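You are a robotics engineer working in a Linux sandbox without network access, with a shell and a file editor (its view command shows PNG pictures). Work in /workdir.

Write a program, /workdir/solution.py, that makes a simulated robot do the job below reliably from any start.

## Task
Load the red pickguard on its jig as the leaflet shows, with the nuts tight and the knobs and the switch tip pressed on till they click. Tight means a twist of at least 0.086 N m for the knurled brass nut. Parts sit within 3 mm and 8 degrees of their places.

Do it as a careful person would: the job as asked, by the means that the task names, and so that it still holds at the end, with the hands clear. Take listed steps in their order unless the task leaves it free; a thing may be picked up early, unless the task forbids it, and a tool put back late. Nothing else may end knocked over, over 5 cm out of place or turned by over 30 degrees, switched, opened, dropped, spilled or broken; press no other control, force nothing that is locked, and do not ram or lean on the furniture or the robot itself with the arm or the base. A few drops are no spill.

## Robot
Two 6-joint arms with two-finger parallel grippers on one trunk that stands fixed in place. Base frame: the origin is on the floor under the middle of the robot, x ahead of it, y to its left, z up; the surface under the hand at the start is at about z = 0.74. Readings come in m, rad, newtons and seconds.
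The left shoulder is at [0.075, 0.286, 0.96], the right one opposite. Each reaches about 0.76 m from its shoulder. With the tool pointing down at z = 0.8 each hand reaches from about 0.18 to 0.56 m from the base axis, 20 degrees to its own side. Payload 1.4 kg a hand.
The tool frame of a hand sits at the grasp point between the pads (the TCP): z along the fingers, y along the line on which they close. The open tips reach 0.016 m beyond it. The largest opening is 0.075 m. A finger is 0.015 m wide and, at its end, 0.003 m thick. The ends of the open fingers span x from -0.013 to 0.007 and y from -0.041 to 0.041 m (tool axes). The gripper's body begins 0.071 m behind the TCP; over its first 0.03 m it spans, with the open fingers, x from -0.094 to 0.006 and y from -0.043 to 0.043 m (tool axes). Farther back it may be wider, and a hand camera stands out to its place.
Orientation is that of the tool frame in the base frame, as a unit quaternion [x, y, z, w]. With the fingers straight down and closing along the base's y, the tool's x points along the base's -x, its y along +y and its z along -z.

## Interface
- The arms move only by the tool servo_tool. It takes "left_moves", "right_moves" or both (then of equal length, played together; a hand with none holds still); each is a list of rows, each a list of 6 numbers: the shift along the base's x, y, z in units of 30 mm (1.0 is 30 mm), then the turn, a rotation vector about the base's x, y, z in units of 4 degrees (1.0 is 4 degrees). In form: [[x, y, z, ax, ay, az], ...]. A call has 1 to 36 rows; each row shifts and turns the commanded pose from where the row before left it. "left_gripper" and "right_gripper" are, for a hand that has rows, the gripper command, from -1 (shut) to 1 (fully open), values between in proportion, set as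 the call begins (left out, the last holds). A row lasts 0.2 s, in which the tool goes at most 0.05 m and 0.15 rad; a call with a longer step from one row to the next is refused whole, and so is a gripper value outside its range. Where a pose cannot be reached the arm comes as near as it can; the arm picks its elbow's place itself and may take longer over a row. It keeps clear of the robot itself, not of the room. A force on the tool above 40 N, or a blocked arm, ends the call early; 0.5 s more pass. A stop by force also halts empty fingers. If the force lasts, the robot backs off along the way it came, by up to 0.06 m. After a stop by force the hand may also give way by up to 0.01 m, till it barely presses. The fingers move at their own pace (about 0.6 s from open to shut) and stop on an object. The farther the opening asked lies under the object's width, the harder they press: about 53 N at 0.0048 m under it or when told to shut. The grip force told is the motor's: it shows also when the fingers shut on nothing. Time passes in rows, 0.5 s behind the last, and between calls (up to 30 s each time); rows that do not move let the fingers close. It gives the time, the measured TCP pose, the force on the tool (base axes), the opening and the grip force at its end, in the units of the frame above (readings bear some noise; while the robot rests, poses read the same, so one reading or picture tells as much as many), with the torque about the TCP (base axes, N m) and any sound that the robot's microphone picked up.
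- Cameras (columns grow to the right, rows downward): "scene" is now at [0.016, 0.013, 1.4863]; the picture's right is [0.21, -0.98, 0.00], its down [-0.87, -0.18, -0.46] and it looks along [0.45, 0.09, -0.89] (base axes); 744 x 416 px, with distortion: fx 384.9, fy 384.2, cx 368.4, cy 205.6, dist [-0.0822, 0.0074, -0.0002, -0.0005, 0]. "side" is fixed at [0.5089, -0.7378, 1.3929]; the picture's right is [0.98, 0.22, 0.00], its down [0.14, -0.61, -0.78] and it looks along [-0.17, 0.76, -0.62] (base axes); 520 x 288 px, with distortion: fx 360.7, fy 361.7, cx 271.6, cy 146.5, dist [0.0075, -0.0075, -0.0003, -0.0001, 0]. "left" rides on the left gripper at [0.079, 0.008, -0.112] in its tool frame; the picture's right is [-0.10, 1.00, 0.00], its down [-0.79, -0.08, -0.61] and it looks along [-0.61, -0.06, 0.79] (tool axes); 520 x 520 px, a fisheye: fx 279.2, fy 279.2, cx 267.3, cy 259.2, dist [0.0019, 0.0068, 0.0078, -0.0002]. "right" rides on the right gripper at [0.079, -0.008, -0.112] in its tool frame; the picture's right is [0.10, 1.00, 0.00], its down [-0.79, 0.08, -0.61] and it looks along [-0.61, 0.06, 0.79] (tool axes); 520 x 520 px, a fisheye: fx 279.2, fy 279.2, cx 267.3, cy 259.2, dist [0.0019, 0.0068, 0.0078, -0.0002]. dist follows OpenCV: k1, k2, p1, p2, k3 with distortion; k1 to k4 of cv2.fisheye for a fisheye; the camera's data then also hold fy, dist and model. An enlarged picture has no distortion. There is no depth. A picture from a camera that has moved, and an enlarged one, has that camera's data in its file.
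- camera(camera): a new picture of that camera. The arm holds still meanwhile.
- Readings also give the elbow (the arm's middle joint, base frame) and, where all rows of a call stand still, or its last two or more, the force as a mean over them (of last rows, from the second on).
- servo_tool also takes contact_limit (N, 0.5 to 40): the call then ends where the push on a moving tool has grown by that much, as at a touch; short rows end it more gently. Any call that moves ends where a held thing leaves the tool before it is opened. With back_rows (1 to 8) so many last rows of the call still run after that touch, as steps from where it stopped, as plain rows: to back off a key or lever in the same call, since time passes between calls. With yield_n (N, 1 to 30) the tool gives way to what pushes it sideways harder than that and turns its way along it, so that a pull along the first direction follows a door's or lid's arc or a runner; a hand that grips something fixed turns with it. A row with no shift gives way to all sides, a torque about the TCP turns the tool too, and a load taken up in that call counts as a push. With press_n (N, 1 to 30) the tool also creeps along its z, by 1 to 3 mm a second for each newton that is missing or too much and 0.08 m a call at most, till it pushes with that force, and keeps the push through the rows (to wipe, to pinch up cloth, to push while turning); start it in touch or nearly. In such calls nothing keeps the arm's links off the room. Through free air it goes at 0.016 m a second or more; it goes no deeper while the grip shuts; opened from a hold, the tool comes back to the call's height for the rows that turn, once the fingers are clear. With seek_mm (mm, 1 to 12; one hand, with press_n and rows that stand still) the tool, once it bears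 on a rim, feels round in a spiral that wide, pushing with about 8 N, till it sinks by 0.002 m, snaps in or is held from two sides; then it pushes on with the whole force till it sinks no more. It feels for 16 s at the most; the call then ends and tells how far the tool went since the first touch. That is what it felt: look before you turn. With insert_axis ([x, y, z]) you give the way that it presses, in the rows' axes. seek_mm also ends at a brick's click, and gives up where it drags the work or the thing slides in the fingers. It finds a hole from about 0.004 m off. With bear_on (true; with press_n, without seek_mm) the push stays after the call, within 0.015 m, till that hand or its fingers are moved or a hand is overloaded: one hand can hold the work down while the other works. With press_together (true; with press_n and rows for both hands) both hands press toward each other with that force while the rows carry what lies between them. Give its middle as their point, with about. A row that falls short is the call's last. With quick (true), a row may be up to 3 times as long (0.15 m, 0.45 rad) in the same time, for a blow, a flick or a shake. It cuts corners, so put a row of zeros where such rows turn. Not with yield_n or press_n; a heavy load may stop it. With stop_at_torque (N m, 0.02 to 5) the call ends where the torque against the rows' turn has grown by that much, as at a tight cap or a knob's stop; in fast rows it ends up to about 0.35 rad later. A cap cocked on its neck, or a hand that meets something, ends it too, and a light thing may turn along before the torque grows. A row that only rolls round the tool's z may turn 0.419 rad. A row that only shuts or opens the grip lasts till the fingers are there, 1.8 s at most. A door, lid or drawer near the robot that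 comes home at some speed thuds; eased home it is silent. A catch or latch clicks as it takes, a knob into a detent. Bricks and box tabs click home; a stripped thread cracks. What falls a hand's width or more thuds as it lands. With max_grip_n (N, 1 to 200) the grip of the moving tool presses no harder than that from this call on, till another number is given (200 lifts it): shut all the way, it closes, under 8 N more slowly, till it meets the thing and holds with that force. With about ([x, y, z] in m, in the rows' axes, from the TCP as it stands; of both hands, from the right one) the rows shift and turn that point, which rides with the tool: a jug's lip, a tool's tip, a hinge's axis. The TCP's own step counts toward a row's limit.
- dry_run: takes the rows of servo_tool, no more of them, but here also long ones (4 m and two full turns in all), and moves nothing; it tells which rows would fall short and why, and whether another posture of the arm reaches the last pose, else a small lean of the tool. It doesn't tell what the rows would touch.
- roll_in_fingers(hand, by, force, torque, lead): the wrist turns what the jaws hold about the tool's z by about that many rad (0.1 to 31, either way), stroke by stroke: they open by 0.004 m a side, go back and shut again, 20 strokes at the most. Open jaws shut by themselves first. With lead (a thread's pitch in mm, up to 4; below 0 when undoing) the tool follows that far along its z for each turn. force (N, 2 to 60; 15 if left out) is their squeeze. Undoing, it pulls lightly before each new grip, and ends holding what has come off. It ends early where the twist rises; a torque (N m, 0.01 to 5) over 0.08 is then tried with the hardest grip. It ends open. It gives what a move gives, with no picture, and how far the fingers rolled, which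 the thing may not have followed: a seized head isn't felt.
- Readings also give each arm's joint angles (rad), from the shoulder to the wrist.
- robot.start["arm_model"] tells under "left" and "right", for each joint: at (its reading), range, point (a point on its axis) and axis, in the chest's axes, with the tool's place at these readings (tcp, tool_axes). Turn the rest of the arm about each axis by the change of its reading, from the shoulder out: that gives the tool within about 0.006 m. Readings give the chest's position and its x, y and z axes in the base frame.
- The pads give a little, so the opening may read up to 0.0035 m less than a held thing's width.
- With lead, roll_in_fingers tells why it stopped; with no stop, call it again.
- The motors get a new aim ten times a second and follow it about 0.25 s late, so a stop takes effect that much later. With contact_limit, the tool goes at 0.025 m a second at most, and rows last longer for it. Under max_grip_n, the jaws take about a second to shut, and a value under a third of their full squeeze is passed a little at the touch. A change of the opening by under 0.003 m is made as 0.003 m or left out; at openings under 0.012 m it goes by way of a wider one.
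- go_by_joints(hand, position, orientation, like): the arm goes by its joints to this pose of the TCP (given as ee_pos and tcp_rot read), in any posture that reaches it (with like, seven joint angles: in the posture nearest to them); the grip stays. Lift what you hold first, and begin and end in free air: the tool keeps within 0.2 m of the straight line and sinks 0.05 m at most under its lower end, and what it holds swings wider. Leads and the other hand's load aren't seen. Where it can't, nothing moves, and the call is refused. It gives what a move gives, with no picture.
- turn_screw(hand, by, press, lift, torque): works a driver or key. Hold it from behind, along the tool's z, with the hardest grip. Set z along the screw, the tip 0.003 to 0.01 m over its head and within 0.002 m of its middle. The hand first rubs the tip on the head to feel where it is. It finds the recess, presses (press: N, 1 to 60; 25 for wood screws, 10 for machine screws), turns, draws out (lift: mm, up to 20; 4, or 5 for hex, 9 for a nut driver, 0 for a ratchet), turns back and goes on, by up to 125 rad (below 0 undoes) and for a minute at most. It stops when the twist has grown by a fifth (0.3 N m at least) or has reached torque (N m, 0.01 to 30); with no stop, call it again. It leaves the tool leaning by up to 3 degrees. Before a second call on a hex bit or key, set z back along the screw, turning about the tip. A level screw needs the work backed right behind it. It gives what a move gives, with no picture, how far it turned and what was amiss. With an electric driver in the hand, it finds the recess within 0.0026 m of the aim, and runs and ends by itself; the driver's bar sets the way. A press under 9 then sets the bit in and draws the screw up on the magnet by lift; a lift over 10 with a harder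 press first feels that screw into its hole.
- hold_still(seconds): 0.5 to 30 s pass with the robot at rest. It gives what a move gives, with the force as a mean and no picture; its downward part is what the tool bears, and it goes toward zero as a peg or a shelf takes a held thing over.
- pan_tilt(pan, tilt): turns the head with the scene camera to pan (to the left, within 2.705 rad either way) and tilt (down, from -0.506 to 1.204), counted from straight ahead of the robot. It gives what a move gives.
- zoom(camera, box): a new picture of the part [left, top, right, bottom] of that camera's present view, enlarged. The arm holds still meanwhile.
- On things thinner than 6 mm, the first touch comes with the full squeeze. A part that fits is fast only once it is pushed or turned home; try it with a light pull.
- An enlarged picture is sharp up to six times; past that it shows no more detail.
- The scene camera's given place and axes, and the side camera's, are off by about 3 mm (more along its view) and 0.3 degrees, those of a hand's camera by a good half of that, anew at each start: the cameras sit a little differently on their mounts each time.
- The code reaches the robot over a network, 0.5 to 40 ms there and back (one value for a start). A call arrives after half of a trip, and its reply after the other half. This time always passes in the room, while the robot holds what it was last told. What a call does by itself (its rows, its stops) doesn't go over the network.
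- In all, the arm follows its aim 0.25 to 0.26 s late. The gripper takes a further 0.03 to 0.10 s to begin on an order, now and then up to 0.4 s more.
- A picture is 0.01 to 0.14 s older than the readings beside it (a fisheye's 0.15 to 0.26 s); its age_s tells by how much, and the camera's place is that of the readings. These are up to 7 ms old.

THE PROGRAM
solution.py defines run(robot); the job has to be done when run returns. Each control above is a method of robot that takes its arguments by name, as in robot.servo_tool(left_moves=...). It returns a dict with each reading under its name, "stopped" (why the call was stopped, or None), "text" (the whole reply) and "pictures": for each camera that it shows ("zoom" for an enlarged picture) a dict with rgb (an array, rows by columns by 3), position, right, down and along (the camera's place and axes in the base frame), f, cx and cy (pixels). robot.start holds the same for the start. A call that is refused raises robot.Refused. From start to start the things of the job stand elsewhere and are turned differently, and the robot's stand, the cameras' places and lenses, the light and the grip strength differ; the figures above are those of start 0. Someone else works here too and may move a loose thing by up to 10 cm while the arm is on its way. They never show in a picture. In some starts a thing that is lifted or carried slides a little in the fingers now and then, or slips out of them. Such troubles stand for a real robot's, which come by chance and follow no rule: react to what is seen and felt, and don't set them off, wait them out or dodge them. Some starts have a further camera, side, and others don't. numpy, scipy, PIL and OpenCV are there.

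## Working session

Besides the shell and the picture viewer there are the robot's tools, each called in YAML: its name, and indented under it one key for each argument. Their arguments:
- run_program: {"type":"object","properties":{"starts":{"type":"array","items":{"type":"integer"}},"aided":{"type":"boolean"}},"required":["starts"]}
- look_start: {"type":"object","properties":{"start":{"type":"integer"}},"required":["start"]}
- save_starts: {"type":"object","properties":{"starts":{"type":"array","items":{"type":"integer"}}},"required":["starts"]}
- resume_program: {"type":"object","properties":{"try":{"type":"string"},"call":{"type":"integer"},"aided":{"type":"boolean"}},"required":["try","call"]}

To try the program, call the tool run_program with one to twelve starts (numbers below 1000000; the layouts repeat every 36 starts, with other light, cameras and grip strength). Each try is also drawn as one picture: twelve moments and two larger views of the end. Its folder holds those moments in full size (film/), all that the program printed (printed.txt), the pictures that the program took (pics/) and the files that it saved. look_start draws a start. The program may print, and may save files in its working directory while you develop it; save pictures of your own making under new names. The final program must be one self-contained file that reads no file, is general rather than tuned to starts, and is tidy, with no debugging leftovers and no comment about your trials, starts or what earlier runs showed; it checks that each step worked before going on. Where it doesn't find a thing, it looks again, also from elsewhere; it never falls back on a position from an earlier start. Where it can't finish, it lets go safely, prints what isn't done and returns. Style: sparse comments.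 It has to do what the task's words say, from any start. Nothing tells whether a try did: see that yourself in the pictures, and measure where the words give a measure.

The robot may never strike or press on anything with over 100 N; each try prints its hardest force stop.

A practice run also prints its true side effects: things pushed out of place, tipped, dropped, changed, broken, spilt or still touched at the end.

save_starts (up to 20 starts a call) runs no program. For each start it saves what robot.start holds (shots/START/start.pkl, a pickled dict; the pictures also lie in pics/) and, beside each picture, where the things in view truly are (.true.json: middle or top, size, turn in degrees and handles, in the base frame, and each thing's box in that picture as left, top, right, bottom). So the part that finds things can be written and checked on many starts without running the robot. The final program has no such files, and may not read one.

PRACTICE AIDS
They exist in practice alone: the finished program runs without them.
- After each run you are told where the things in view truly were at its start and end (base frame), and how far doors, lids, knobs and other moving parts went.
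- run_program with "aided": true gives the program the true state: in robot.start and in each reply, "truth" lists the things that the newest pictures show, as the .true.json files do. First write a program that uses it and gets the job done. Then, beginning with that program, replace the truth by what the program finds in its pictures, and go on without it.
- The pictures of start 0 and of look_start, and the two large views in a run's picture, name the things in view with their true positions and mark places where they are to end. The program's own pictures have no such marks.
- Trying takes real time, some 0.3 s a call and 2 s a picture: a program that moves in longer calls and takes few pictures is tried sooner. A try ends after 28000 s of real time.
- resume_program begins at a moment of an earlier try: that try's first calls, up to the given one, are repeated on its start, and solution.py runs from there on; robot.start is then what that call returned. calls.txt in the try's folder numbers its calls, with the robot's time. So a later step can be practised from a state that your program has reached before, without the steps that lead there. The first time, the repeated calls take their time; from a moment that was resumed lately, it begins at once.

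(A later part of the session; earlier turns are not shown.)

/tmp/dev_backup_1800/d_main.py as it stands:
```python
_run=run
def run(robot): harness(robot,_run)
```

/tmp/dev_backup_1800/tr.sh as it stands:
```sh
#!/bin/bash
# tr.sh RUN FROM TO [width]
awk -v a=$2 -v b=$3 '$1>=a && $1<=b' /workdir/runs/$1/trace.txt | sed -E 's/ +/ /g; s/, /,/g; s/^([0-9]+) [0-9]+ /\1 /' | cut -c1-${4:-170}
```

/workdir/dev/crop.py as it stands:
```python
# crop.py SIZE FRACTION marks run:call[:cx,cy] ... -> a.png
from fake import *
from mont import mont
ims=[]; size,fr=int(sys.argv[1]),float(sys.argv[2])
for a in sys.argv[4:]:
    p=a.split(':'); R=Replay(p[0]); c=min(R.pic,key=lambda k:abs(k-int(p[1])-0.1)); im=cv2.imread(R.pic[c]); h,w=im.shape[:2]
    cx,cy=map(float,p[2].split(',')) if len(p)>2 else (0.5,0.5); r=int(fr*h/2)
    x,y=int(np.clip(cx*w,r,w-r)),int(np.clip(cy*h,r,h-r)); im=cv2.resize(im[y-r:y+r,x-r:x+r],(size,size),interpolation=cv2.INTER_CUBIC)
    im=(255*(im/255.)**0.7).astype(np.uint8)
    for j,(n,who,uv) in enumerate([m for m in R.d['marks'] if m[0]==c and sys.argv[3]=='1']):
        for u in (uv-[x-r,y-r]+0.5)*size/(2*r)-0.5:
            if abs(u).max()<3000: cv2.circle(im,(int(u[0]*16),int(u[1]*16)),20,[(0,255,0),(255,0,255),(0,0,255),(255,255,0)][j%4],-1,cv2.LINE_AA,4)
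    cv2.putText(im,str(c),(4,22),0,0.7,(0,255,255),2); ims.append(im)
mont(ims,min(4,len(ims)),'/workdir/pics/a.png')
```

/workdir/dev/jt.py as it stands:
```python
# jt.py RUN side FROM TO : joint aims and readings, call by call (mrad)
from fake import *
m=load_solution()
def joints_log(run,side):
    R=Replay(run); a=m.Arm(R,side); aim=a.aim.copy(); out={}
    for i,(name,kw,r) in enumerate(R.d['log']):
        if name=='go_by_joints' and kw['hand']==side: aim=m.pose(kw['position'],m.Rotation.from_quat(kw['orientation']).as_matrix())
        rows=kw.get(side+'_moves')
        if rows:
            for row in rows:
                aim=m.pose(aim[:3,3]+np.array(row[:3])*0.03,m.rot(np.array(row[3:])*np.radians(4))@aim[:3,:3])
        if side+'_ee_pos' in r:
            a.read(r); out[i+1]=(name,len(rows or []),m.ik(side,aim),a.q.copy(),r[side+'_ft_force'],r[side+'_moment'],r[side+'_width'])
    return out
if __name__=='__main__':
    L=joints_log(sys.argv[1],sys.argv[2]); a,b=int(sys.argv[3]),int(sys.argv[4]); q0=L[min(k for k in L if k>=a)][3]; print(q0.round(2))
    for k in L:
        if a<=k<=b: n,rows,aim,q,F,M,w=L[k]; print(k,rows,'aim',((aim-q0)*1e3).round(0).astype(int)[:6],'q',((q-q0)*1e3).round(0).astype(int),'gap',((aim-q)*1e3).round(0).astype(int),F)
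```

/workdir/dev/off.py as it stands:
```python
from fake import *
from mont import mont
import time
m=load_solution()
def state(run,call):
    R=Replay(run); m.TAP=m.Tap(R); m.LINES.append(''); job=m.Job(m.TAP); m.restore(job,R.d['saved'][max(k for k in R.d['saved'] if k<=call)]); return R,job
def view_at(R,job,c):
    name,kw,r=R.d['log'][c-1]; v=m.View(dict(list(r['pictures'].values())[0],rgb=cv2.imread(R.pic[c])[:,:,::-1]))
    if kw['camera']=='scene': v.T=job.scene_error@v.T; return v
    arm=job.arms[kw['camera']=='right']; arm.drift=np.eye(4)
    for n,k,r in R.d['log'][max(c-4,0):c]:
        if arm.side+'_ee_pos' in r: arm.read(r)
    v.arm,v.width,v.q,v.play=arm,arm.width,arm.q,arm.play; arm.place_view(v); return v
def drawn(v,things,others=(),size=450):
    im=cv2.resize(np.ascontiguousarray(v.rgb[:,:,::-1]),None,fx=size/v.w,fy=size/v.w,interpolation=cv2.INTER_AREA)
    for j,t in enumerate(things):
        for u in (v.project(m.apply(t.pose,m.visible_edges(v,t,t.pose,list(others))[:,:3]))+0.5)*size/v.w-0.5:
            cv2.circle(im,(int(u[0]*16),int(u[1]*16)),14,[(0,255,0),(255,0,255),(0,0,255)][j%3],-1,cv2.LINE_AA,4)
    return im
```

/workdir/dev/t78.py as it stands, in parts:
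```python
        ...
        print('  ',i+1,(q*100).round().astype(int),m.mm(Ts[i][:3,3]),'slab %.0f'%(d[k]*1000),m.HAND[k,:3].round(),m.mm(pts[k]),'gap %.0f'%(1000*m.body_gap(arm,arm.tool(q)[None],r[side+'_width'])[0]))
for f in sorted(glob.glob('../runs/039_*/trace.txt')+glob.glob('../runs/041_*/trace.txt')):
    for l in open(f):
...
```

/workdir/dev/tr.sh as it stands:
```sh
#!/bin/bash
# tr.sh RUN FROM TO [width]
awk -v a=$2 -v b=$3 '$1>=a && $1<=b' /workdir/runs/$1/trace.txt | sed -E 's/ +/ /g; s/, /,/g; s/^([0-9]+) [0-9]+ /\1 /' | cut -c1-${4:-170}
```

run_program:
  starts: [180,182,186,188,189,194,195,197,193,181,191,183]

```text
start 180: the program ran to its end; ended at 2117 s after 1247 calls; force stops 0; side effects: none; picture: runs/042_start180/film.png
truly, at the start (base frame, m): red pickguard middle [0.336, 0.334, 0.763], turned -89.0 degrees; bare single coil middle [0.489, -0.122, 0.749], turned -69.0 degrees; cream coil cover middle [0.674, -0.242, 0.749], turned 7.0 degrees; new potentiometer middle [0.387, -0.071, 0.758], turned 92.0 degrees; bare single coil middle [0.433, -0.094, 0.749], turned -97.0 degrees; cream coil cover middle [0.468, -0.241, 0.749], turned -102.0 degrees; new potentiometer middle [0.18, -0.272, 0.758], turned -175.0 degrees; bare single coil middle [0.295, -0.294, 0.749], turned 91.0 degrees; cream coil cover middle [0.355, -0.145, 0.749], turned -92.0 degrees; new potentiometer middle [0.402, -0.261, 0.758], turned -156.0 degrees; green blade switch middle [0.195, 0.403, 0.763], turned -89.0 degrees; knurled brass nut middle [0.251, -0.253, 0.742], turned -164.0 degrees; chrome dome knob middle [0.316, -0.182, 0.749], turned -19.0 degrees; knurled brass nut middle [0.194, -0.032, 0.742], turned 162.0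 degrees; chrome dome knob middle [0.25, -0.186, 0.749], turned -86.0 degrees; knurled brass nut middle [0.17, -0.149, 0.742], turned 170.0 degrees
truly, at the end (base frame, m): red pickguard middle [0.373, 0.083, 0.777], turned -90.0 degrees; bare single coil middle [0.335, 0.119, 0.771], turned -100.0 degrees; cream coil cover middle [0.336, 0.119, 0.774], turned 79.0 degrees; new potentiometer middle [0.29, 0.033, 0.78], turned -93.0 degrees; bare single coil middle [0.395, 0.119, 0.771], turned -91.0 degrees; cream coil cover middle [0.396, 0.118, 0.774], turned 89.0 degrees; new potentiometer middle [0.335, 0.043, 0.78], turned -94.0 degrees; bare single coil middle [0.455, 0.118, 0.771], turned -91.0 degrees; cream coil cover middle [0.456, 0.118, 0.774], turned -91.0 degrees; new potentiometer middle [0.255, 0.007, 0.78], turned -90.0 degrees; green blade switch middle [0.387, 0.026, 0.769], turned -140.0 degrees; knurled brass nut middle [0.29, 0.036, 0.781], turned -166.0 degrees; chrome dome knob middle [0.316, -0.182, 0.749], turned -19.0 degrees; knurled brass nut middle [0.336, 0.046, 0.781], turned -80.0 degrees; chrome dome knob middle [0.267, -0.184, 0.749], turned -90.0 degrees; knurled brass nut middle [0.159, -0.15, 0.742], turned 160.0 degrees
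503 Trouble: the switch has slipped out
1166 Trouble: the right arm was stopped on its way
1191 Trouble: the nut is out of reach
1226 Trouble: the nut is out of reach
1245 Stopped: Grasps.__new__() missing 3 required positional arguments: 'poses', 'widths', and 'costs'
1247 Not done: nut, knob, knob, knob, switch tip
1247 2117 real 3235 cpu 893

start 182: the program ran to its end; ended at 1993 s after 1427 calls; force stops 0; side effects: none; picture: runs/042_start182/film.png
truly, at the start (base frame, m): red pickguard middle [0.461, 0.425, 0.763], turned -85.0 degrees; bare single coil middle [0.565, 0.009, 0.749], turned -112.0 degrees; cream coil cover middle [0.74, -0.095, 0.749], turned 71.0 degrees; new potentiometer middle [0.275, 0.084, 0.758], turned -39.0 degrees; bare single coil middle [0.545, -0.102, 0.749], turned 164.0 degrees; cream coil cover middle [0.395, -0.191, 0.749], turned 0.0 degrees; new potentiometer middle [0.66, -0.087, 0.758], turned -77.0 degrees; bare single coil middle [0.482, -0.004, 0.749], turned -87.0 degrees; cream coil cover middle [0.534, -0.186, 0.749], turned 167.0 degrees; new potentiometer middle [0.362, -0.04, 0.758], turned 126.0 degrees; green blade switch middle [0.315, 0.485, 0.763], turned -85.0 degrees; knurled brass nut middle [0.425, 0.028, 0.742], turned -96.0 degrees; chrome dome knob middle [0.451, -0.078, 0.749], turned -75.0 degrees; knurled brass nut middle [0.288, 0.19, 0.742], turned 142.0 degrees; chrome dome knob middle [0.352, -0.098, 0.749], turned 168.0 degrees; knurled brass nut middle [0.381, 0.005, 0.742], turned -125.0 degrees
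truly, at the end (base frame, m): red pickguard middle [0.472, 0.185, 0.777], turned -90.0 degrees; bare single coil middle [0.434, 0.219, 0.771], turned -100.0 degrees; cream coil cover middle [0.435, 0.219, 0.774], turned 80.0 degrees; new potentiometer middle [0.435, 0.143, 0.78], turned -93.0 degrees; bare single coil middle [0.495, 0.22, 0.771], turned 90.0 degrees; cream coil cover middle [0.555, 0.219, 0.774], turned 90.0 degrees; new potentiometer middle [0.355, 0.107, 0.78], turned -92.0 degrees; bare single coil middle [0.555, 0.219, 0.771], turned -90.0 degrees; cream coil cover middle [0.495, 0.219, 0.774], turned 90.0 degrees; new potentiometer middle [0.39, 0.133, 0.78], turned -92.0 degrees; green blade switch middle [0.488, 0.127, 0.769], turned -140.0 degrees; knurled brass nut middle [0.355, 0.11, 0.781], turned -9.0 degrees; chrome dome knob middle [0.355, 0.11, 0.793], turned 165.0 degrees; knurled brass nut middle [0.435, 0.146, 0.781], turned -156.0 degrees; chrome dome knob middle [0.435, 0.146, 0.793], turned 79.0 degrees; knurled brass nut middle [0.39, 0.136, 0.781], turned -30.0 degrees
1409 Trouble: the left arm was stopped on its way
1411 Trouble: there is no room to put the switch tip down
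1413 Trouble: there is no room to put the switch tip down
1415 Trouble: there is no room to put the switch tip down
1417 Trouble: there is no room to put the switch tip down
1419 Trouble: there is no room to put the switch tip down
1421 Trouble: there is no room to put the switch tip down
1421 Stopped: there is no room to put the switch tip down
1423 Trouble: there is no room to put the switch tip down
1427 Not done: switch tip
1427 1993 real 2681 cpu 155

start 186: the program ran to its end; ended at 2133 s after 1480 calls; force stops 0; side effects: none; picture: runs/042_start186/film.png
truly, at the start (base frame, m): red pickguard middle [0.422, 0.332, 0.763], turned -90.0 degrees; bare single coil middle [0.538, -0.105, 0.749], turned -90.0 degrees; cream coil cover middle [0.623, -0.239, 0.749], turned -86.0 degrees; new potentiometer middle [0.353, -0.122, 0.758], turned 93.0 degrees; bare single coil middle [0.571, -0.225, 0.749], turned -115.0 degrees; cream coil cover middle [0.487, -0.245, 0.749], turned -109.0 degrees; new potentiometer middle [0.384, -0.293, 0.758], turned 117.0 degrees; bare single coil middle [0.46, -0.121, 0.749], turned 29.0 degrees; cream coil cover middle [0.314, -0.289, 0.749], turned 105.0 degrees; new potentiometer middle [0.281, -0.044, 0.758], turned 49.0 degrees; green blade switch middle [0.216, 0.121, 0.763], turned -69.0 degrees; knurled brass nut middle [0.384, -0.215, 0.742], turned -79.0 degrees; chrome dome knob middle [0.418, -0.232, 0.749], turned -14.0 degrees; knurled brass nut middle [0.214, -0.066, 0.742], turned 53.0 degrees; chrome dome knob middle [0.315, -0.181, 0.749], turned -102.0 degrees; knurled brass nut middle [0.433, -0.188, 0.742], turned 137.0 degrees
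truly, at the end (base frame, m): red pickguard middle [0.423, 0.084, 0.777], turned -90.0 degrees; bare single coil middle [0.445, 0.119, 0.771], turned -91.0 degrees; cream coil cover middle [0.386, 0.119, 0.774], turned -100.0 degrees; new potentiometer middle [0.34, 0.033, 0.78], turned -94.0 degrees; bare single coil middle [0.385, 0.118, 0.771], turned -100.0 degrees; cream coil cover middle [0.446, 0.119, 0.774], turned -91.0 degrees; new potentiometer middle [0.305, 0.007, 0.78], turned -94.0 degrees; bare single coil middle [0.505, 0.119, 0.771], turned 89.0 degrees; cream coil cover middle [0.506, 0.119, 0.774], turned 90.0 degrees; new potentiometer middle [0.385, 0.043, 0.78], turned -93.0 degrees; green blade switch middle [0.437, 0.027, 0.769], turned -140.0 degrees; knurled brass nut middle [0.341, 0.036, 0.781], turned 10.0 degrees; chrome dome knob middle [0.306, 0.01, 0.793], turned 17.0 degrees; knurled brass nut middle [0.385, 0.046, 0.781], turned 127.0 degrees; chrome dome knob middle [0.341, 0.036, 0.793], turned -87.0 degrees; knurled brass nut middle [0.306, 0.01, 0.781], turned -52.0 degrees
1480 Done: the pickguard is loaded.
1480 2133 real 2813 cpu 217

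start 188: the program ran to its end; ended at 2249 s after 1595 calls; force stops 0; side effects: none; picture: runs/042_start188/film.png
truly, at the start (base frame, m): red pickguard middle [0.467, 0.322, 0.763], turned -89.0 degrees; bare single coil middle [0.605, -0.148, 0.749], turned -93.0 degrees; cream coil cover middle [0.558, -0.275, 0.749], turned -141.0 degrees; new potentiometer middle [0.493, -0.122, 0.758], turned -141.0 degrees; bare single coil middle [0.708, -0.219, 0.749], turned 47.0 degrees; cream coil cover middle [0.277, -0.005, 0.749], turned 86.0 degrees; new potentiometer middle [0.276, 0.073, 0.758], turned -158.0 degrees; bare single coil middle [0.395, -0.083, 0.749], turned -79.0 degrees; cream coil cover middle [0.557, -0.18, 0.749], turned -88.0 degrees; new potentiometer middle [0.412, -0.281, 0.758], turned -168.0 degrees; green blade switch middle [0.29, 0.344, 0.763], turned 85.0 degrees; knurled brass nut middle [0.273, 0.231, 0.742], turned 107.0 degrees; chrome dome knob middle [0.292, -0.289, 0.749], turned 123.0 degrees; knurled brass nut middle [0.44, -0.177, 0.742], turned -41.0 degrees; chrome dome knob middle [0.399, -0.159, 0.749], turned 70.0 degrees; knurled brass nut middle [0.366, -0.209, 0.742], turned 148.0 degrees
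truly, at the end (base frame, m): red pickguard middle [0.472, 0.083, 0.777], turned -90.0 degrees; bare single coil middle [0.495, 0.119, 0.771], turned -91.0 degrees; cream coil cover middle [0.435, 0.119, 0.774], turned -100.0 degrees; new potentiometer middle [0.355, 0.007, 0.78], turned -93.0 degrees; bare single coil middle [0.435, 0.119, 0.771], turned -101.0 degrees; cream coil cover middle [0.555, 0.118, 0.774], turned -91.0 degrees; new potentiometer middle [0.435, 0.043, 0.78], turned -90.0 degrees; bare single coil middle [0.555, 0.118, 0.771], turned -91.0 degrees; cream coil cover middle [0.495, 0.119, 0.774], turned -91.0 degrees; new potentiometer middle [0.39, 0.033, 0.78], turned -90.0 degrees; green blade switch middle [0.487, 0.027, 0.769], turned -140.0 degrees; knurled brass nut middle [0.435, 0.046, 0.781], turned 171.0 degrees; chrome dome knob middle [0.435, 0.046, 0.793], turned -148.0 degrees; knurled brass nut middle [0.356, 0.01, 0.781], turned 124.0 degrees; chrome dome knob middle [0.39, 0.036, 0.793], turned 84.0 degrees; knurled brass nut middle [0.39, 0.036, 0.781], turned -54.0 degrees
194 Trouble: the fingers did not close on the coil
1391 Trouble: the right arm was stopped on its way
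1483 Trouble: the left arm was stopped on its way
1595 Done: the pickguard is loaded.
1595 2249 real 3033 cpu 169

start 189: the program ran to its end; ended at 1903 s after 1482 calls; force stops 0; side effects: none; picture: runs/042_start189/film.png
truly, at the start (base frame, m): red pickguard middle [0.519, 0.225, 0.763], turned -81.0 degrees; bare single coil middle [0.598, -0.203, 0.749], turned -98.0 degrees; cream coil cover middle [0.726, -0.347, 0.749], turned -92.0 degrees; new potentiometer middle [0.332, -0.112, 0.758], turned 82.0 degrees; bare single coil middle [0.537, -0.193, 0.749], turned -87.0 degrees; cream coil cover middle [0.53, -0.282, 0.749], turned 34.0 degrees; new potentiometer middle [0.322, 0.002, 0.758], turned 154.0 degrees; bare single coil middle [0.453, -0.298, 0.749], turned -101.0 degrees; cream coil cover middle [0.603, -0.394, 0.749], turned 1.0 degrees; new potentiometer middle [0.372, -0.351, 0.758], turned 1.0 degrees; green blade switch middle [0.324, 0.256, 0.763], turned -120.0 degrees; knurled brass nut middle [0.326, -0.364, 0.742], turned -88.0 degrees; chrome dome knob middle [0.402, -0.284, 0.749], turned 42.0 degrees; knurled brass nut middle [0.339, 0.068, 0.742], turned -36.0 degrees; chrome dome knob middle [0.436, -0.163, 0.749], turned 74.0 degrees; chrome dome knob middle [0.499, -0.186, 0.749], turned 95.0 degrees
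truly, at the end (base frame, m): red pickguard middle [0.522, -0.017, 0.777], turned -90.0 degrees; bare single coil middle [0.485, 0.019, 0.771], turned -100.0 degrees; cream coil cover middle [0.485, 0.019, 0.774], turned 80.0 degrees; new potentiometer middle [0.44, -0.067, 0.78], turned -93.0 degrees; bare single coil middle [0.545, 0.018, 0.771], turned -90.0 degrees; cream coil cover middle [0.606, 0.018, 0.774], turned 89.0 degrees; new potentiometer middle [0.485, -0.057, 0.78], turned -92.0 degrees; bare single coil middle [0.605, 0.018, 0.771], turned -90.0 degrees; cream coil cover middle [0.545, 0.018, 0.774], turned 90.0 degrees; new potentiometer middle [0.405, -0.093, 0.78], turned -93.0 degrees; green blade switch middle [0.537, -0.073, 0.769], turned -140.0 degrees; knurled brass nut middle [0.485, -0.054, 0.781], turned -12.0 degrees; chrome dome knob middle [0.485, -0.054, 0.793], turned 58.0 degrees; knurled brass nut middle [0.441, -0.064, 0.781], turned -101.0 degrees; chrome dome knob middle [0.441, -0.064, 0.793], turned 90.0 degrees; chrome dome knob middle [0.405, -0.09, 0.793], turned 109.0 degrees
254 Trouble: the right arm was stopped
258 Trouble: the right arm was stopped
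262 Trouble: the right arm was stopped
1482 Done: the pickguard is loaded.
1482 1903 real 2645 cpu 128

start 194: the program ran to its end; ended at 1928 s after 1423 calls; force stops 0; side effects: none; picture: runs/042_start194/film.png
truly, at the start (base frame, m): red pickguard middle [0.418, 0.28, 0.763], turned -95.0 degrees; bare single coil middle [0.313, -0.18, 0.749], turned -101.0 degrees; cream coil cover middle [0.676, -0.314, 0.749], turned 151.0 degrees; new potentiometer middle [0.29, -0.32, 0.758], turned 137.0 degrees; bare single coil middle [0.494, -0.16, 0.749], turned -84.0 degrees; cream coil cover middle [0.518, -0.301, 0.749], turned -57.0 degrees; new potentiometer middle [0.373, -0.117, 0.758], turned -81.0 degrees; bare single coil middle [0.438, -0.181, 0.749], turned -105.0 degrees; cream coil cover middle [0.668, -0.2, 0.749], turned 167.0 degrees; new potentiometer middle [0.383, -0.33, 0.758], turned 15.0 degrees; green blade switch middle [0.239, 0.12, 0.763], turned -67.0 degrees; knurled brass nut middle [0.253, -0.095, 0.742], turned 28.0 degrees; chrome dome knob middle [0.443, -0.26, 0.749], turned 146.0 degrees; knurled brass nut middle [0.246, 0.01, 0.742], turned -166.0 degrees; chrome dome knob middle [0.371, -0.276, 0.749], turned 152.0 degrees; knurled brass nut middle [0.22, 0.048, 0.742], turned 68.0 degrees
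truly, at the end (base frame, m): red pickguard middle [0.423, 0.034, 0.777], turned -90.0 degrees; bare single coil middle [0.505, 0.068, 0.771], turned -91.0 degrees; cream coil cover middle [0.386, 0.069, 0.774], turned -101.0 degrees; new potentiometer middle [0.385, -0.007, 0.78], turned -93.0 degrees; bare single coil middle [0.385, 0.069, 0.771], turned -101.0 degrees; cream coil cover middle [0.506, 0.068, 0.774], turned 89.0 degrees; new potentiometer middle [0.34, -0.017, 0.78], turned -94.0 degrees; bare single coil middle [0.445, 0.068, 0.771], turned -91.0 degrees; cream coil cover middle [0.446, 0.068, 0.774], turned -91.0 degrees; new potentiometer middle [0.305, -0.043, 0.78], turned -93.0 degrees; green blade switch middle [0.437, -0.023, 0.769], turned -140.0 degrees; knurled brass nut middle [0.305, -0.04, 0.781], turned 80.0 degrees; chrome dome knob middle [0.305, -0.04, 0.793], turned 175.0 degrees; knurled brass nut middle [0.34, -0.014, 0.781], turned -105.0 degrees; chrome dome knob middle [0.34, -0.014, 0.793], turned -179.0 degrees; knurled brass nut middle [0.385, -0.004, 0.781], turned -37.0 degrees
1423 Done: the pickguard is loaded.
1423 1928 real 2600 cpu 148

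start 195: the program ran to its end; ended at 2205 s after 1673 calls; force stops 0; side effects: none; picture: runs/042_start195/film.png
truly, at the start (base frame, m): red pickguard middle [0.524, 0.278, 0.763], turned -92.0 degrees; bare single coil middle [0.658, -0.178, 0.749], turned -87.0 degrees; cream coil cover middle [0.719, -0.333, 0.749], turned 75.0 degrees; new potentiometer middle [0.324, 0.095, 0.758], turned 129.0 degrees; bare single coil middle [0.557, -0.151, 0.749], turned -88.0 degrees; cream coil cover middle [0.618, -0.311, 0.749], turned 44.0 degrees; new potentiometer middle [0.506, -0.19, 0.758], turned 31.0 degrees; bare single coil middle [0.425, -0.14, 0.749], turned -112.0 degrees; cream coil cover middle [0.607, -0.219, 0.749], turned -73.0 degrees; new potentiometer middle [0.325, -0.039, 0.758], turned 24.0 degrees; green blade switch middle [0.345, 0.292, 0.763], turned -73.0 degrees; knurled brass nut middle [0.543, -0.285, 0.742], turned -150.0 degrees; chrome dome knob middle [0.428, -0.239, 0.749], turned -170.0 degrees; knurled brass nut middle [0.444, -0.284, 0.742], turned 19.0 degrees; chrome dome knob middle [0.347, -0.338, 0.749], turned 77.0 degrees; knurled brass nut middle [0.319, -0.235, 0.742], turned -50.0 degrees
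truly, at the end (base frame, m): red pickguard middle [0.522, 0.035, 0.777], turned -90.0 degrees; bare single coil middle [0.485, 0.07, 0.771], turned -101.0 degrees; cream coil cover middle [0.485, 0.07, 0.774], turned -101.0 degrees; new potentiometer middle [0.44, -0.017, 0.78], turned -94.0 degrees; bare single coil middle [0.545, 0.069, 0.771], turned -91.0 degrees; cream coil cover middle [0.545, 0.069, 0.774], turned -91.0 degrees; new potentiometer middle [0.405, -0.043, 0.78], turned -94.0 degrees; bare single coil middle [0.605, 0.069, 0.771], turned -91.0 degrees; cream coil cover middle [0.605, 0.069, 0.774], turned -91.0 degrees; new potentiometer middle [0.485, -0.007, 0.78], turned -93.0 degrees; green blade switch middle [0.537, -0.023, 0.769], turned -140.0 degrees; knurled brass nut middle [0.406, -0.04, 0.781], turned -3.0 degrees; chrome dome knob middle [0.441, -0.014, 0.793], turned -142.0 degrees; knurled brass nut middle [0.441, -0.014, 0.781], turned 92.0 degrees; chrome dome knob middle [0.485, -0.003, 0.793], turned 8.0 degrees; knurled brass nut middle [0.485, -0.003, 0.781], turned -95.0 degrees
1597 Trouble: a pose is out of reach
1673 Done: the pickguard is loaded.
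1673 2205 real 3000 cpu 144

start 197: the program ran to its end; ended at 2555 s after 1728 calls; force stops 0; side effects: none; picture: runs/042_start197/film.png
truly, at the start (base frame, m): red pickguard middle [0.522, 0.432, 0.763], turned -90.0 degrees; bare single coil middle [0.651, -0.033, 0.749], turned -96.0 degrees; cream coil cover middle [0.644, -0.161, 0.749], turned -113.0 degrees; new potentiometer middle [0.531, -0.139, 0.758], turned -131.0 degrees; bare single coil middle [0.576, -0.045, 0.749], turned -5.0 degrees; cream coil cover middle [0.577, -0.169, 0.749], turned -88.0 degrees; new potentiometer middle [0.459, 0.018, 0.758], turned -45.0 degrees; bare single coil middle [0.777, -0.084, 0.749], turned 121.0 degrees; cream coil cover middle [0.472, -0.177, 0.749], turned 73.0 degrees; new potentiometer middle [0.579, 0.017, 0.758], turned 59.0 degrees; green blade switch middle [0.343, 0.502, 0.763], turned 96.0 degrees; knurled brass nut middle [0.322, -0.141, 0.742], turned 20.0 degrees; chrome dome knob middle [0.313, -0.052, 0.749], turned 47.0 degrees; chrome dome knob middle [0.433, -0.113, 0.749], turned -94.0 degrees; knurled brass nut middle [0.407, 0.027, 0.742], turned -18.0 degrees; chrome dome knob middle [0.431, -0.072, 0.749], turned -27.0 degrees
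truly, at the end (base frame, m): red pickguard middle [0.522, 0.184, 0.777], turned -90.0 degrees; bare single coil middle [0.545, 0.219, 0.771], turned -91.0 degrees; cream coil cover middle [0.485, 0.219, 0.774], turned -101.0 degrees; new potentiometer middle [0.44, 0.133, 0.78], turned -94.0 degrees; bare single coil middle [0.605, 0.218, 0.771], turned -91.0 degrees; cream coil cover middle [0.545, 0.218, 0.774], turned -91.0 degrees; new potentiometer middle [0.485, 0.143, 0.78], turned -93.0 degrees; bare single coil middle [0.485, 0.219, 0.771], turned 79.0 degrees; cream coil cover middle [0.606, 0.218, 0.774], turned 89.0 degrees; new potentiometer middle [0.405, 0.107, 0.78], turned -91.0 degrees; green blade switch middle [0.537, 0.126, 0.769], turned 40.0 degrees; knurled brass nut middle [0.485, 0.146, 0.781], turned -49.0 degrees; chrome dome knob middle [0.485, 0.146, 0.793], turned -42.0 degrees; chrome dome knob middle [0.405, 0.11, 0.793], turned 161.0 degrees; knurled brass nut middle [0.441, 0.136, 0.781], turned -38.0 degrees; chrome dome knob middle [0.441, 0.136, 0.793], turned -87.0 degrees
106 Trouble: the left arm was stopped on its way
1259 Trouble: the fingers don't get round the nut
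1728 Done: the pickguard is loaded.
1728 2555 real 3405 cpu 280

start 193: the program ran to its end; ended at 1990 s after 1480 calls; force stops 0; side effects: none; picture: runs/042_start193/film.png
truly, at the start (base frame, m): red pickguard middle [0.479, 0.279, 0.763], turned -89.0 degrees; bare single coil middle [0.515, -0.237, 0.749], turned -175.0 degrees; cream coil cover middle [0.657, -0.268, 0.749], turned -106.0 degrees; new potentiometer middle [0.483, -0.138, 0.758], turned -87.0 degrees; bare single coil middle [0.637, -0.345, 0.749], turned -21.0 degrees; cream coil cover middle [0.534, -0.336, 0.749], turned 71.0 degrees; new potentiometer middle [0.284, -0.336, 0.758], turned 28.0 degrees; bare single coil middle [0.286, -0.052, 0.749], turned -142.0 degrees; cream coil cover middle [0.368, -0.162, 0.749], turned 103.0 degrees; new potentiometer middle [0.59, -0.185, 0.758], turned 134.0 degrees; green blade switch middle [0.292, 0.137, 0.763], turned 10.0 degrees; knurled brass nut middle [0.409, -0.16, 0.742], turned 87.0 degrees; chrome dome knob middle [0.38, -0.228, 0.749], turned -25.0 degrees; knurled brass nut middle [0.446, -0.255, 0.742], turned 36.0 degrees; chrome dome knob middle [0.406, -0.276, 0.749], turned -35.0 degrees; knurled brass nut middle [0.543, -0.174, 0.742], turned -7.0 degrees
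truly, at the end (base frame, m): red pickguard middle [0.473, 0.034, 0.777], turned -90.0 degrees; bare single coil middle [0.495, 0.069, 0.771], turned -91.0 degrees; cream coil cover middle [0.435, 0.069, 0.774], turned -100.0 degrees; new potentiometer middle [0.39, -0.017, 0.78], turned -94.0 degrees; bare single coil middle [0.435, 0.069, 0.771], turned 80.0 degrees; cream coil cover middle [0.495, 0.069, 0.774], turned 90.0 degrees; new potentiometer middle [0.435, -0.007, 0.78], turned -93.0 degrees; bare single coil middle [0.555, 0.069, 0.771], turned -90.0 degrees; cream coil cover middle [0.555, 0.069, 0.774], turned 90.0 degrees; new potentiometer middle [0.355, -0.043, 0.78], turned -94.0 degrees; green blade switch middle [0.487, -0.023, 0.769], turned -140.0 degrees; knurled brass nut middle [0.435, -0.004, 0.781], turned -117.0 degrees; chrome dome knob middle [0.391, -0.014, 0.793], turned 5.0 degrees; knurled brass nut middle [0.391, -0.014, 0.781], turned 177.0 degrees; chrome dome knob middle [0.356, -0.04, 0.793], turned -13.0 degrees; chrome dome knob middle [0.435, -0.004, 0.793], turned 87.0 degrees
1480 Done: the pickguard is loaded.
1480 1990 real 2806 cpu 126

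start 181: the program ran to its end; ended at 2039 s after 1453 calls; force stops 0; side effects: none; picture: runs/042_start181/film.png
truly, at the start (base frame, m): red pickguard middle [0.422, 0.382, 0.763], turned -90.0 degrees; bare single coil middle [0.55, -0.064, 0.749], turned -104.0 degrees; cream coil cover middle [0.369, -0.038, 0.749], turned -79.0 degrees; new potentiometer middle [0.487, -0.099, 0.758], turned 79.0 degrees; bare single coil middle [0.633, -0.134, 0.749], turned -113.0 degrees; cream coil cover middle [0.531, -0.196, 0.749], turned -96.0 degrees; new potentiometer middle [0.226, 0.188, 0.758], turned 21.0 degrees; bare single coil middle [0.414, -0.043, 0.749], turned -86.0 degrees; cream coil cover middle [0.335, -0.175, 0.749], turned 104.0 degrees; new potentiometer middle [0.244, 0.058, 0.758], turned -98.0 degrees; green blade switch middle [0.236, 0.428, 0.763], turned 55.0 degrees; knurled brass nut middle [0.281, -0.168, 0.756], turned 115.0 degrees; chrome dome knob middle [0.28, -0.229, 0.749], turned -93.0 degrees; knurled brass nut middle [0.449, -0.142, 0.742], turned -27.0 degrees; chrome dome knob middle [0.235, -0.225, 0.749], turned 170.0 degrees; knurled brass nut middle [0.237, -0.003, 0.742], turned -96.0 degrees
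truly, at the end (base frame, m): red pickguard middle [0.423, 0.134, 0.777], turned -90.0 degrees; bare single coil middle [0.445, 0.169, 0.771], turned -91.0 degrees; cream coil cover middle [0.445, 0.169, 0.774], turned -91.0 degrees; new potentiometer middle [0.305, 0.057, 0.78], turned -94.0 degrees; bare single coil middle [0.385, 0.169, 0.771], turned 79.0 degrees; cream coil cover middle [0.385, 0.169, 0.774], turned -100.0 degrees; new potentiometer middle [0.385, 0.093, 0.78], turned -92.0 degrees; bare single coil middle [0.505, 0.169, 0.771], turned -90.0 degrees; cream coil cover middle [0.505, 0.169, 0.774], turned 89.0 degrees; new potentiometer middle [0.34, 0.083, 0.78], turned -93.0 degrees; green blade switch middle [0.438, 0.077, 0.769], turned 40.0 degrees; knurled brass nut middle [0.34, 0.086, 0.781], turned -97.0 degrees; chrome dome knob middle [0.34, 0.086, 0.793], turned -168.0 degrees; chrome dome knob middle [0.385, 0.096, 0.793], turned -85.0 degrees; knurled brass nut middle [0.385, 0.096, 0.781], turned -60.0 degrees; chrome dome knob middle [0.306, 0.06, 0.793], turned -128.0 degrees
1453 Done: the pickguard is loaded.
1453 2039 real 2761 cpu 161

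start 191: the program ran to its end; ended at 2083 s after 1508 calls; force stops 0; side effects: none; picture: runs/042_start191/film.png
truly, at the start (base frame, m): red pickguard middle [0.436, 0.378, 0.763], turned -89.0 degrees; bare single coil middle [0.535, -0.015, 0.749], turned -26.0 degrees; cream coil cover middle [0.602, -0.132, 0.749], turned 6.0 degrees; new potentiometer middle [0.232, 0.159, 0.758], turned 31.0 degrees; bare single coil middle [0.501, -0.202, 0.749], turned -141.0 degrees; cream coil cover middle [0.395, -0.071, 0.749], turned -19.0 degrees; new potentiometer middle [0.235, 0.07, 0.758], turned 34.0 degrees; bare single coil middle [0.602, -0.21, 0.749], turned -78.0 degrees; cream coil cover middle [0.422, -0.219, 0.749], turned -82.0 degrees; new potentiometer middle [0.716, -0.118, 0.758], turned -111.0 degrees; green blade switch middle [0.257, 0.311, 0.763], turned 64.0 degrees; knurled brass nut middle [0.469, -0.093, 0.742], turned -36.0 degrees; chrome dome knob middle [0.377, -0.149, 0.749], turned 151.0 degrees; knurled brass nut middle [0.237, 0.225, 0.742], turned 139.0 degrees; chrome dome knob middle [0.209, -0.145, 0.749], turned -103.0 degrees; knurled brass nut middle [0.345, -0.188, 0.742], turned -77.0 degrees
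truly, at the end (base frame, m): red pickguard middle [0.423, 0.133, 0.777], turned -90.0 degrees; bare single coil middle [0.445, 0.169, 0.771], turned -91.0 degrees; cream coil cover middle [0.385, 0.169, 0.774], turned 80.0 degrees; new potentiometer middle [0.385, 0.093, 0.78], turned -90.0 degrees; bare single coil middle [0.505, 0.168, 0.771], turned -91.0 degrees; cream coil cover middle [0.506, 0.168, 0.774], turned -91.0 degrees; new potentiometer middle [0.34, 0.083, 0.78], turned -91.0 degrees; bare single coil middle [0.385, 0.169, 0.771], turned -100.0 degrees; cream coil cover middle [0.446, 0.168, 0.774], turned -91.0 degrees; new potentiometer middle [0.305, 0.057, 0.78], turned -94.0 degrees; green blade switch middle [0.437, 0.076, 0.769], turned 40.0 degrees; chrome dome knob middle [0.306, 0.06, 0.793], turned 180.0 degrees; knurled brass nut middle [0.385, 0.096, 0.781], turned 63.0 degrees; chrome dome knob middle [0.385, 0.096, 0.793], turned 169.0 degrees; knurled brass nut middle [0.34, 0.086, 0.781], turned 15.0 degrees; chrome dome knob middle [0.34, 0.086, 0.793], turned 129.0 degrees
1508 Done: the pickguard is loaded.
1508 2083 real 3030 cpu 147

start 183: the program ran to its end; ended at 2027 s after 1464 calls; force stops 0; side effects: none; picture: runs/042_start183/film.png
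truly, at the start (base frame, m): red pickguard middle [0.471, 0.297, 0.763], turned -86.0 degrees; bare single coil middle [0.594, -0.142, 0.749], turned -96.0 degrees; cream coil cover middle [0.569, -0.278, 0.749], turned 89.0 degrees; new potentiometer middle [0.62, -0.217, 0.758], turned 161.0 degrees; bare single coil middle [0.536, -0.153, 0.749], turned -75.0 degrees; cream coil cover middle [0.62, -0.338, 0.749], turned 117.0 degrees; new potentiometer middle [0.438, -0.181, 0.758], turned -170.0 degrees; bare single coil middle [0.674, -0.24, 0.749], turned -88.0 degrees; cream coil cover middle [0.51, -0.282, 0.749], turned -72.0 degrees; new potentiometer middle [0.274, -0.041, 0.758], turned -34.0 degrees; green blade switch middle [0.287, 0.372, 0.763], turned 126.0 degrees; knurled brass nut middle [0.344, -0.091, 0.742], turned 167.0 degrees; chrome dome knob middle [0.421, -0.253, 0.749], turned 99.0 degrees; chrome dome knob middle [0.346, -0.306, 0.749], turned -103.0 degrees; knurled brass nut middle [0.432, -0.106, 0.742], turned 127.0 degrees; chrome dome knob middle [0.288, -0.322, 0.749], turned 77.0 degrees
truly, at the end (base frame, m): red pickguard middle [0.473, 0.034, 0.777], turned -90.0 degrees; bare single coil middle [0.495, 0.069, 0.771], turned -91.0 degrees; cream coil cover middle [0.496, 0.069, 0.774], turned -91.0 degrees; new potentiometer middle [0.355, -0.043, 0.78], turned -94.0 degrees; bare single coil middle [0.555, 0.069, 0.771], turned 89.0 degrees; cream coil cover middle [0.436, 0.069, 0.774], turned -101.0 degrees; new potentiometer middle [0.39, -0.017, 0.78], turned -93.0 degrees; bare single coil middle [0.435, 0.069, 0.771], turned -101.0 degrees; cream coil cover middle [0.556, 0.068, 0.774], turned 89.0 degrees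; new potentiometer middle [0.435, -0.007, 0.78], turned -92.0 degrees; green blade switch middle [0.487, -0.023, 0.769], turned 40.0 degrees; knurled brass nut middle [0.435, -0.004, 0.781], turned -121.0 degrees; chrome dome knob middle [0.356, -0.04, 0.793], turned 128.0 degrees; chrome dome knob middle [0.39, -0.014, 0.793], turned -73.0 degrees; knurled brass nut middle [0.39, -0.014, 0.781], turned -115.0 degrees; chrome dome knob middle [0.435, -0.004, 0.793], turned 33.0 degrees
1464 Done: the pickguard is loaded.
1464 2027 real 2964 cpu 123
```

```bash
cd /workdir/dev; tar czf bak/r042.tgz p*.py d_log.py d_spy.py d_main.py; ./tr.sh 042_start182 1340 1412 190 | grep -v "fit match\|fit rate\|find_large\|settle\| fit fit_m" | tail -32; python crop.py 400 1.0 0 042_start182:1385 042_start182:1395 042_start182:1403 042_start182:1406
```

```text
1373 move (1) [-1.1,-0.7,-1.8] [-0.3,0.2,0.0]
1376 see_held sup 0.67 n 53 [-0.1,0.0,0.2] [0.1,-0.0,0.0]
1376 fit refit sup 0.65 n 15 [0.1,0.0,-0.0] [0.0,0.0,-0.0]
1376 sight (2) part-point [0.0,0.2,2.8] 0.3
1384 feel True -0.1,-0.3,0.3 -0.1,-0.5,-5.0 [-0.2,0.2,0.1]
1385 descend (1) f 1.5 above 1.0 z 13.7 F [0.9,1.1,6.0] 
1386 see_held sup 0.65 n 53 [-0.1,-0.0,0.1] [0.2,0.1,0.0]
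1386 sight (1) part-point [-0.5,-0.3,-13.0] 0.2
1387 ! servo_tool heard: snap
1387 descend (1) f 5 above 0.6 z 12.3 F [-0.8,-0.8,7.4] snap
1389 grip (1) 28.5
1390 move (1) [-0.0,0.8,0.6] [0.1,-0.1,0.4]
1391 sight (1) 
1391 fit check_seated sup 0.63 n 100 [-0.4,-0.2,-0.0] [0.0,-0.5,0.0]
1391 fit refit sup 0.63 n 100 [-0.4,-0.2,0.0] [0.0,-0.0,0.0]
1391 check_seated (1) SEATED knob [-0.4,-0.2,-0.0] [0.0,-0.0,0.0]
1391 STEP 18 switch tip
1396 at_rest (0) lying switch tip [301.9,275.0,745.9] tilt 0 sup 0.58
1396 inspect (5) lying switch tip [301.9,274.9,740.0] -122
1396 PICK lying switch tip left [301.9,274.9,740.0] w 11.8 lean -30 final
1398 grip (1) 22.9
1401 move (1) [0.8,-0.1,0.9] [-0.1,-0.1,-0.0]
1402 move (1) [0.3,-0.2,0.7] [-0.2,-0.2,0.1]
1404 grip (1) 11.3
1405 grip (1) 10.7
1406 move (1) [0.0,0.1,-0.6] [-0.0,-0.0,-0.2]
1407 see_held sup 0.74 n 24 [-0.3,-0.1,-0.0] [0.0,-0.1,-0.0]
1409 ! servo_tool left hand out of reach,approached as far as the arm can: row 28 (row 28: the arm would meet the robot's body; short by 0.001 m and 0.052 rad)
1409 FAILED Failed('the left arm was stopped on its way') 
1409 PRINT Trouble: the left arm was stopped on its way
1411 move (1) [0.0,0.0,0.4] [-0.1,-0.2,-0.1]
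1411 PRINT Trouble: there is no room to put the switch tip down
```

View /workdir/pics/a.png

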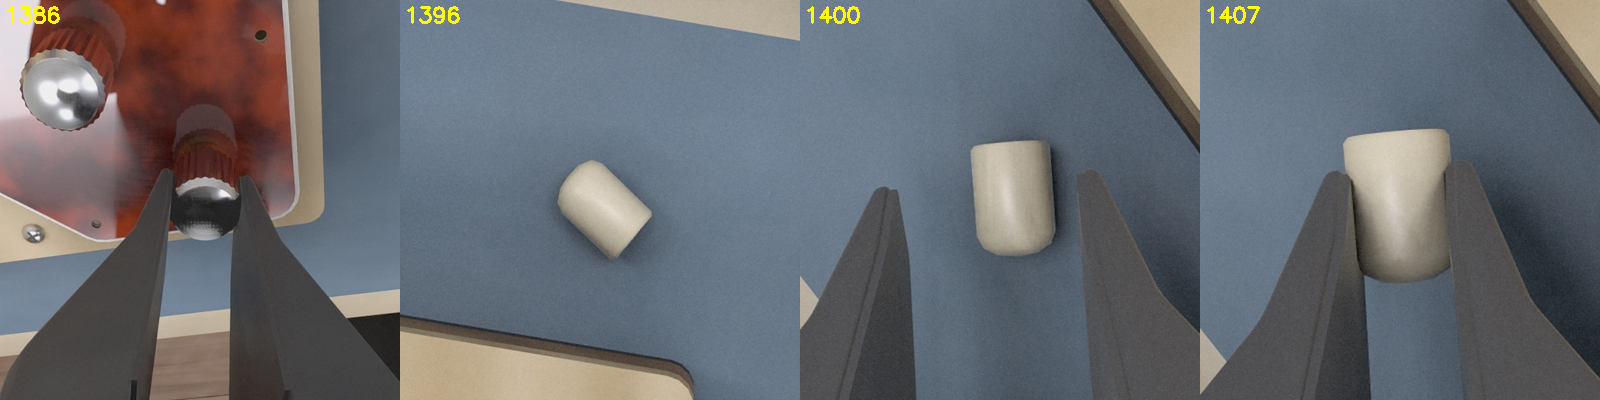

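```bash
cd /workdir/dev; for r in ../runs/042_*; do grep -H " ! \(servo\|go_by\)" $r/trace.txt | grep -v "heard: snap$" | sed 's#../runs/042_start##; s#/trace.txt##' | cut -c1-220; done; sed -e "s#glob.glob('../runs/039_\*/trace.txt')+glob.glob('../runs/041_\*/trace.txt')#glob.glob('../runs/042_*/trace.txt')#" t76.py > t78.py; python t78.py | cut -c1-150
```

```text
180:1166 1866 ! servo_tool stopped in row 2 (right hand): the arm was blocked (arm near the robot's body); the commanded pose is now the measured one
182:1409 1969 ! servo_tool left hand out of reach, approached as far as the arm can: row 28 (row 28: the arm would meet the robot's body; short by 0.001 m and 0.052 rad)
182:1425 1984 ! servo_tool heard: thud
188:1391 1960 ! servo_tool stopped in row 5 (right hand): the held thing left the tool; the commanded pose is now the measured one
188:1483 2093 ! servo_tool stopped in row 9 (left hand): the held thing left the tool; the commanded pose is now the measured one
189:255 329 ! go_by_joints stopped (right hand): the arm was blocked (hand on something outside); the commanded pose is now the measured one
197:106 201 ! servo_tool stopped in row 8 (left hand): the held thing left the tool; the commanded pose is now the measured oneTraceback (most recent call last):
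  File "/workdir/dev/t78.py", line 17, in <module>
    if "robot's body" in l and '!' in l: show(f.split('/')[2],int(l.split()[0]))
                                         ~~~~^^^^^^^^^^^^^^^^^^^^^^^^^^^^^^^^^^^
  File "/workdir/dev/t78.py", line 11, in show
    print(run,c,'row',row,'of',len(Ts),'opening',r[side+'_width'],re.search(r'short by [^)]*',r['text']).group(0))
                                                                  ^^^^^^^^^^^^^^^^^^^^^^^^^^^^^^^^^^^^^^^^^^^^
AttributeError: 'NoneType' object has no attribute 'group'
```

```bash
cd /workdir/dev; sed -i "s/if \"robot's body\" in l and '!' in l/if \"meet the robot's body\" in l and '!' in l/" t78.py; python t78.py | cut -c1-150; ./tr.sh 042_start189 246 290 170 | grep -v "fit match\|fit rate\|find_large\|survey\|look_round" | head -24; python jt.py 042_start189 right 249 262 | cut -c1-170;  ./tr.sh 042_start195 1585 1625 170 | grep -v "fit match\|fit rate\|find_large\|survey\|look_round" | head -24
```

```text
042_start182 1409 row 28 of 36 opening 0.0107 short by 0.001 m and 0.052 rad
   25 [-47 -27 242  88  73  -1] [258.6, 323.3, 930.3] slab 95 [  6. -56. -71.] [210.5, 248.0, 945.2] gap 8
   26 [-46 -28 242  88  74   7] [258.0, 324.4, 929.2] slab 96 [  6. -56. -71.] [215.0, 246.0, 943.3] gap 7
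   27 [-45 -29 243  87  75  16] [257.7, 325.5, 928.1] slab 97 [  6. -56. -71.] [220.1, 244.2, 941.8] gap 8
   28 [-44 -30 243  86  77  25] [257.8, 326.4, 927.1] slab 95 [  94.  -22. -103.] [131.6, 271.0, 957.5] gap 7
   29 [-42 -31 244  86  78  34] [258.3, 327.4, 926.1] slab 87 [  94.  -22. -103.] [134.9, 263.2, 949.9] gap 5
   30 [-41 -32 244  85  79  42] [259.2, 328.3, 925.3] slab 80 [  94.  -22. -103.] [139.5, 255.4, 942.7] gap 5
   31 [-40 -33 245  84  80  51] [260.4, 329.3, 924.6] slab 73 [  94.  -22. -103.] [145.5, 248.0, 936.2] gap 7
253 settle (6) err 1.1 at [-1.1,0.2,-6.7] [0.4,-0.6,0.1]
254 FAILED Failed('the right arm was stopped') 
254 PRINT Trouble: the right arm was stopped
255 ! go_by_joints stopped (right hand): the arm was blocked (hand on something outside); the commanded pose is now the measured one
257 grip (1) 75.0
258 PRINT Trouble: the right arm was stopped
261 grip (1) 75.0
262 PRINT Trouble: the right arm was stopped
265 grip (1) 75.0
266 move (1) [7.0,0.4,-4.5] [0.1,-2.3,-0.0]
275 find_guard (0) [([522.5,229.5,761.0],[-0.0,0.1,9.2])]
275 STEP 5 cover
279 at_rest (0) cover [575.8,-393.0,748.3] tilt 0 sup 0.84
279 inspect (4) cover [575.8,-393.0,739.2] 177
279 PICK cover right [575.8,-393.0,739.2] w 18.4 lean 42 final
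281 grip (1) 32.2
284 move (1) [-0.7,-0.3,-1.1] [-0.2,0.2,-0.2]
284 settle (0) err 0.7 at [-0.7,-0.3,-1.1] [-0.2,0.2,-0.2]
285 move (1) [-0.1,0.9,-0.2] [0.1,-0.2,0.1]
285 settle (0) err 0.9 at [-0.1,0.9,-0.2] [0.1,-0.2,0.1]
287 grip (1) 18.2
288 grip (1) 17.5
289 move (1) [-0.0,0.1,0.9] [0.0,0.0,-0.0]
290 see_held sup 0.77 n 110 [1.1,0.0,0.4] [-0.3,0.0,0.2]
[-0.   1.4  0.5  1.2 -0.8 -1.5]
249 1 aim [-1 14 -9 12  6  0] q [0 0 0 0 0 0] gap [-1 14 -9 12  6  0] [1.3, 0.5, 0.2]
250 1 aim [-1 -1 -9 14  1  0] q [ 0 -8 -7  9  0  0] gap [-1  8 -2  5  1 -1] [-2.2, -0.3, 0.1]
251 1 aim [-1 17 -9 12  1  0] q [  1   7 -15   8   1   0] gap [-2 10  6  5  0 -1] [-2.9, -0.8, 0.2]
252 1 aim [-1  4 -9 22 -6  0] q [ -1   1 -13  26  -2   0] gap [-1  3  4 -5 -4 -1] [-5.2, -0.8, 0.7]
253 1 aim [-1 19 -9 10 -1  0] q [  0  28 -29  17  -2   0] gap [-1 -9 20 -7  1  0] [2.6, 0.9, 3.2]
254 3 aim [   7  152 -232  118  -15  -10] q [ 17  13   5  22 -81 -14] gap [ -10  140 -237   96   66    4] [-19.5, 0.3, 10.1]
255 0 aim [ 17  10   3  21 -80 -14] q [  32   46   30   47 -135  -40] gap [-15 -36 -27 -25  55  26] [2.8, 0.4, -0.3]
256 1 aim [  33   43   27   47 -134  -41] q [  42   81   16   91 -171  -68] gap [ -9 -38  11 -45  36  27] [1.7, 0.2, 1.4]
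257 1 aim [  33   43   27   47 -134  -41] q [  45   74   11   81 -192  -70] gap [-12 -31  16 -35  58  29] [2.2, 2.5, 3.5]
258 7 aim [  42   22  -45  163 -190  -69] q [  50   67  -21  131 -215  -98] gap [ -8 -46 -25  32  25  29] [0.2, -0.3, -0.9]
259 0 aim [  50   64  -24  131 -214  -98] q [  50   61  -37  115 -215 -100] gap [ 0  3 13 16  1  2] [-4.4, -0.8, 0.1]
260 1 aim [  50   58  -40  116 -214 -100] q [  47   49  -20  106 -213  -98] gap [  3   9 -20  10  -1  -2] [-4.6, -1.2, -0.5]
261 1 aim [  50   58  -40  116 -214 -100] q [  47   49    7  106 -214  -98] gap [  3   9 -47   9  -1  -2] [-7.1, -2.0, -0.4]
262 7 aim [  47   41  -82  205 -213  -98] q [  47   25   34   88 -213  -99] gap [   0   16 -116  117    0    2] [-17.5, -2.7, 0.2]
1585 move (1) [1.5,-0.3,1.4] [-0.1,-0.4,0.0]
1586 settle (1) err 0.8 at [-0.7,0.3,0.6] [0.0,0.1,0.0]
1587 move (1) [1.2,-0.1,0.9] [-0.1,-0.3,0.1]
1588 settle (1) err 0.2 at [0.0,0.2,0.5] [-0.0,-0.0,0.1]
1590 grip (1) 11.5
1591 grip (1) 10.8
1592 move (1) [0.2,0.3,0.9] [-0.1,-0.2,0.0]
1593 see_held sup 0.73 n 20 [-0.7,0.2,-0.3] [-0.1,-0.1,0.0]
1596 move (1) [-0.3,1.2,-0.5] [0.1,-0.0,-0.1]
1597 fit fit_mounted sup 0.62 n 167 [0.7,-1.7,-0.2] [0.1,0.0,0.1]
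1597 see_held sup 0.72 n 15 [0.4,-0.1,0.7] [0.0,-15.0,-0.0]
1597 sight (1) part-point [8.5,-8.7,13.3] -0.4
1597 fit find_lever sup 0.71 n 39 [-0.1,0.1,-0.0] [0.0,-0.0,-0.0]
1597 find_lever (0) LEVER [-0.6,0.4,0.0] [0.0,-0.0,0.0]
1597 FAILED Failed('a pose is out of reach') 
1597 PRINT Trouble: a pose is out of reach
1599 move (1) [0.6,-0.4,3.5] [0.0,-0.1,0.0]
1602 move (1) [0.7,-0.8,0.1] [-0.1,-0.3,0.0]
1605 grip (1) 21.8
1606 move (1) [1.1,-0.6,0.6] [0.0,-0.0,-0.1]
1606 put_aside (8) ASIDE
1614 STEP 18 switch tip
1617 at_rest (0) switch tip [334.5,193.8,748.7] tilt 0 sup 0.62
1620 at_rest (0) switch tip [334.6,193.7,748.8] tilt 0 sup 0.65
```

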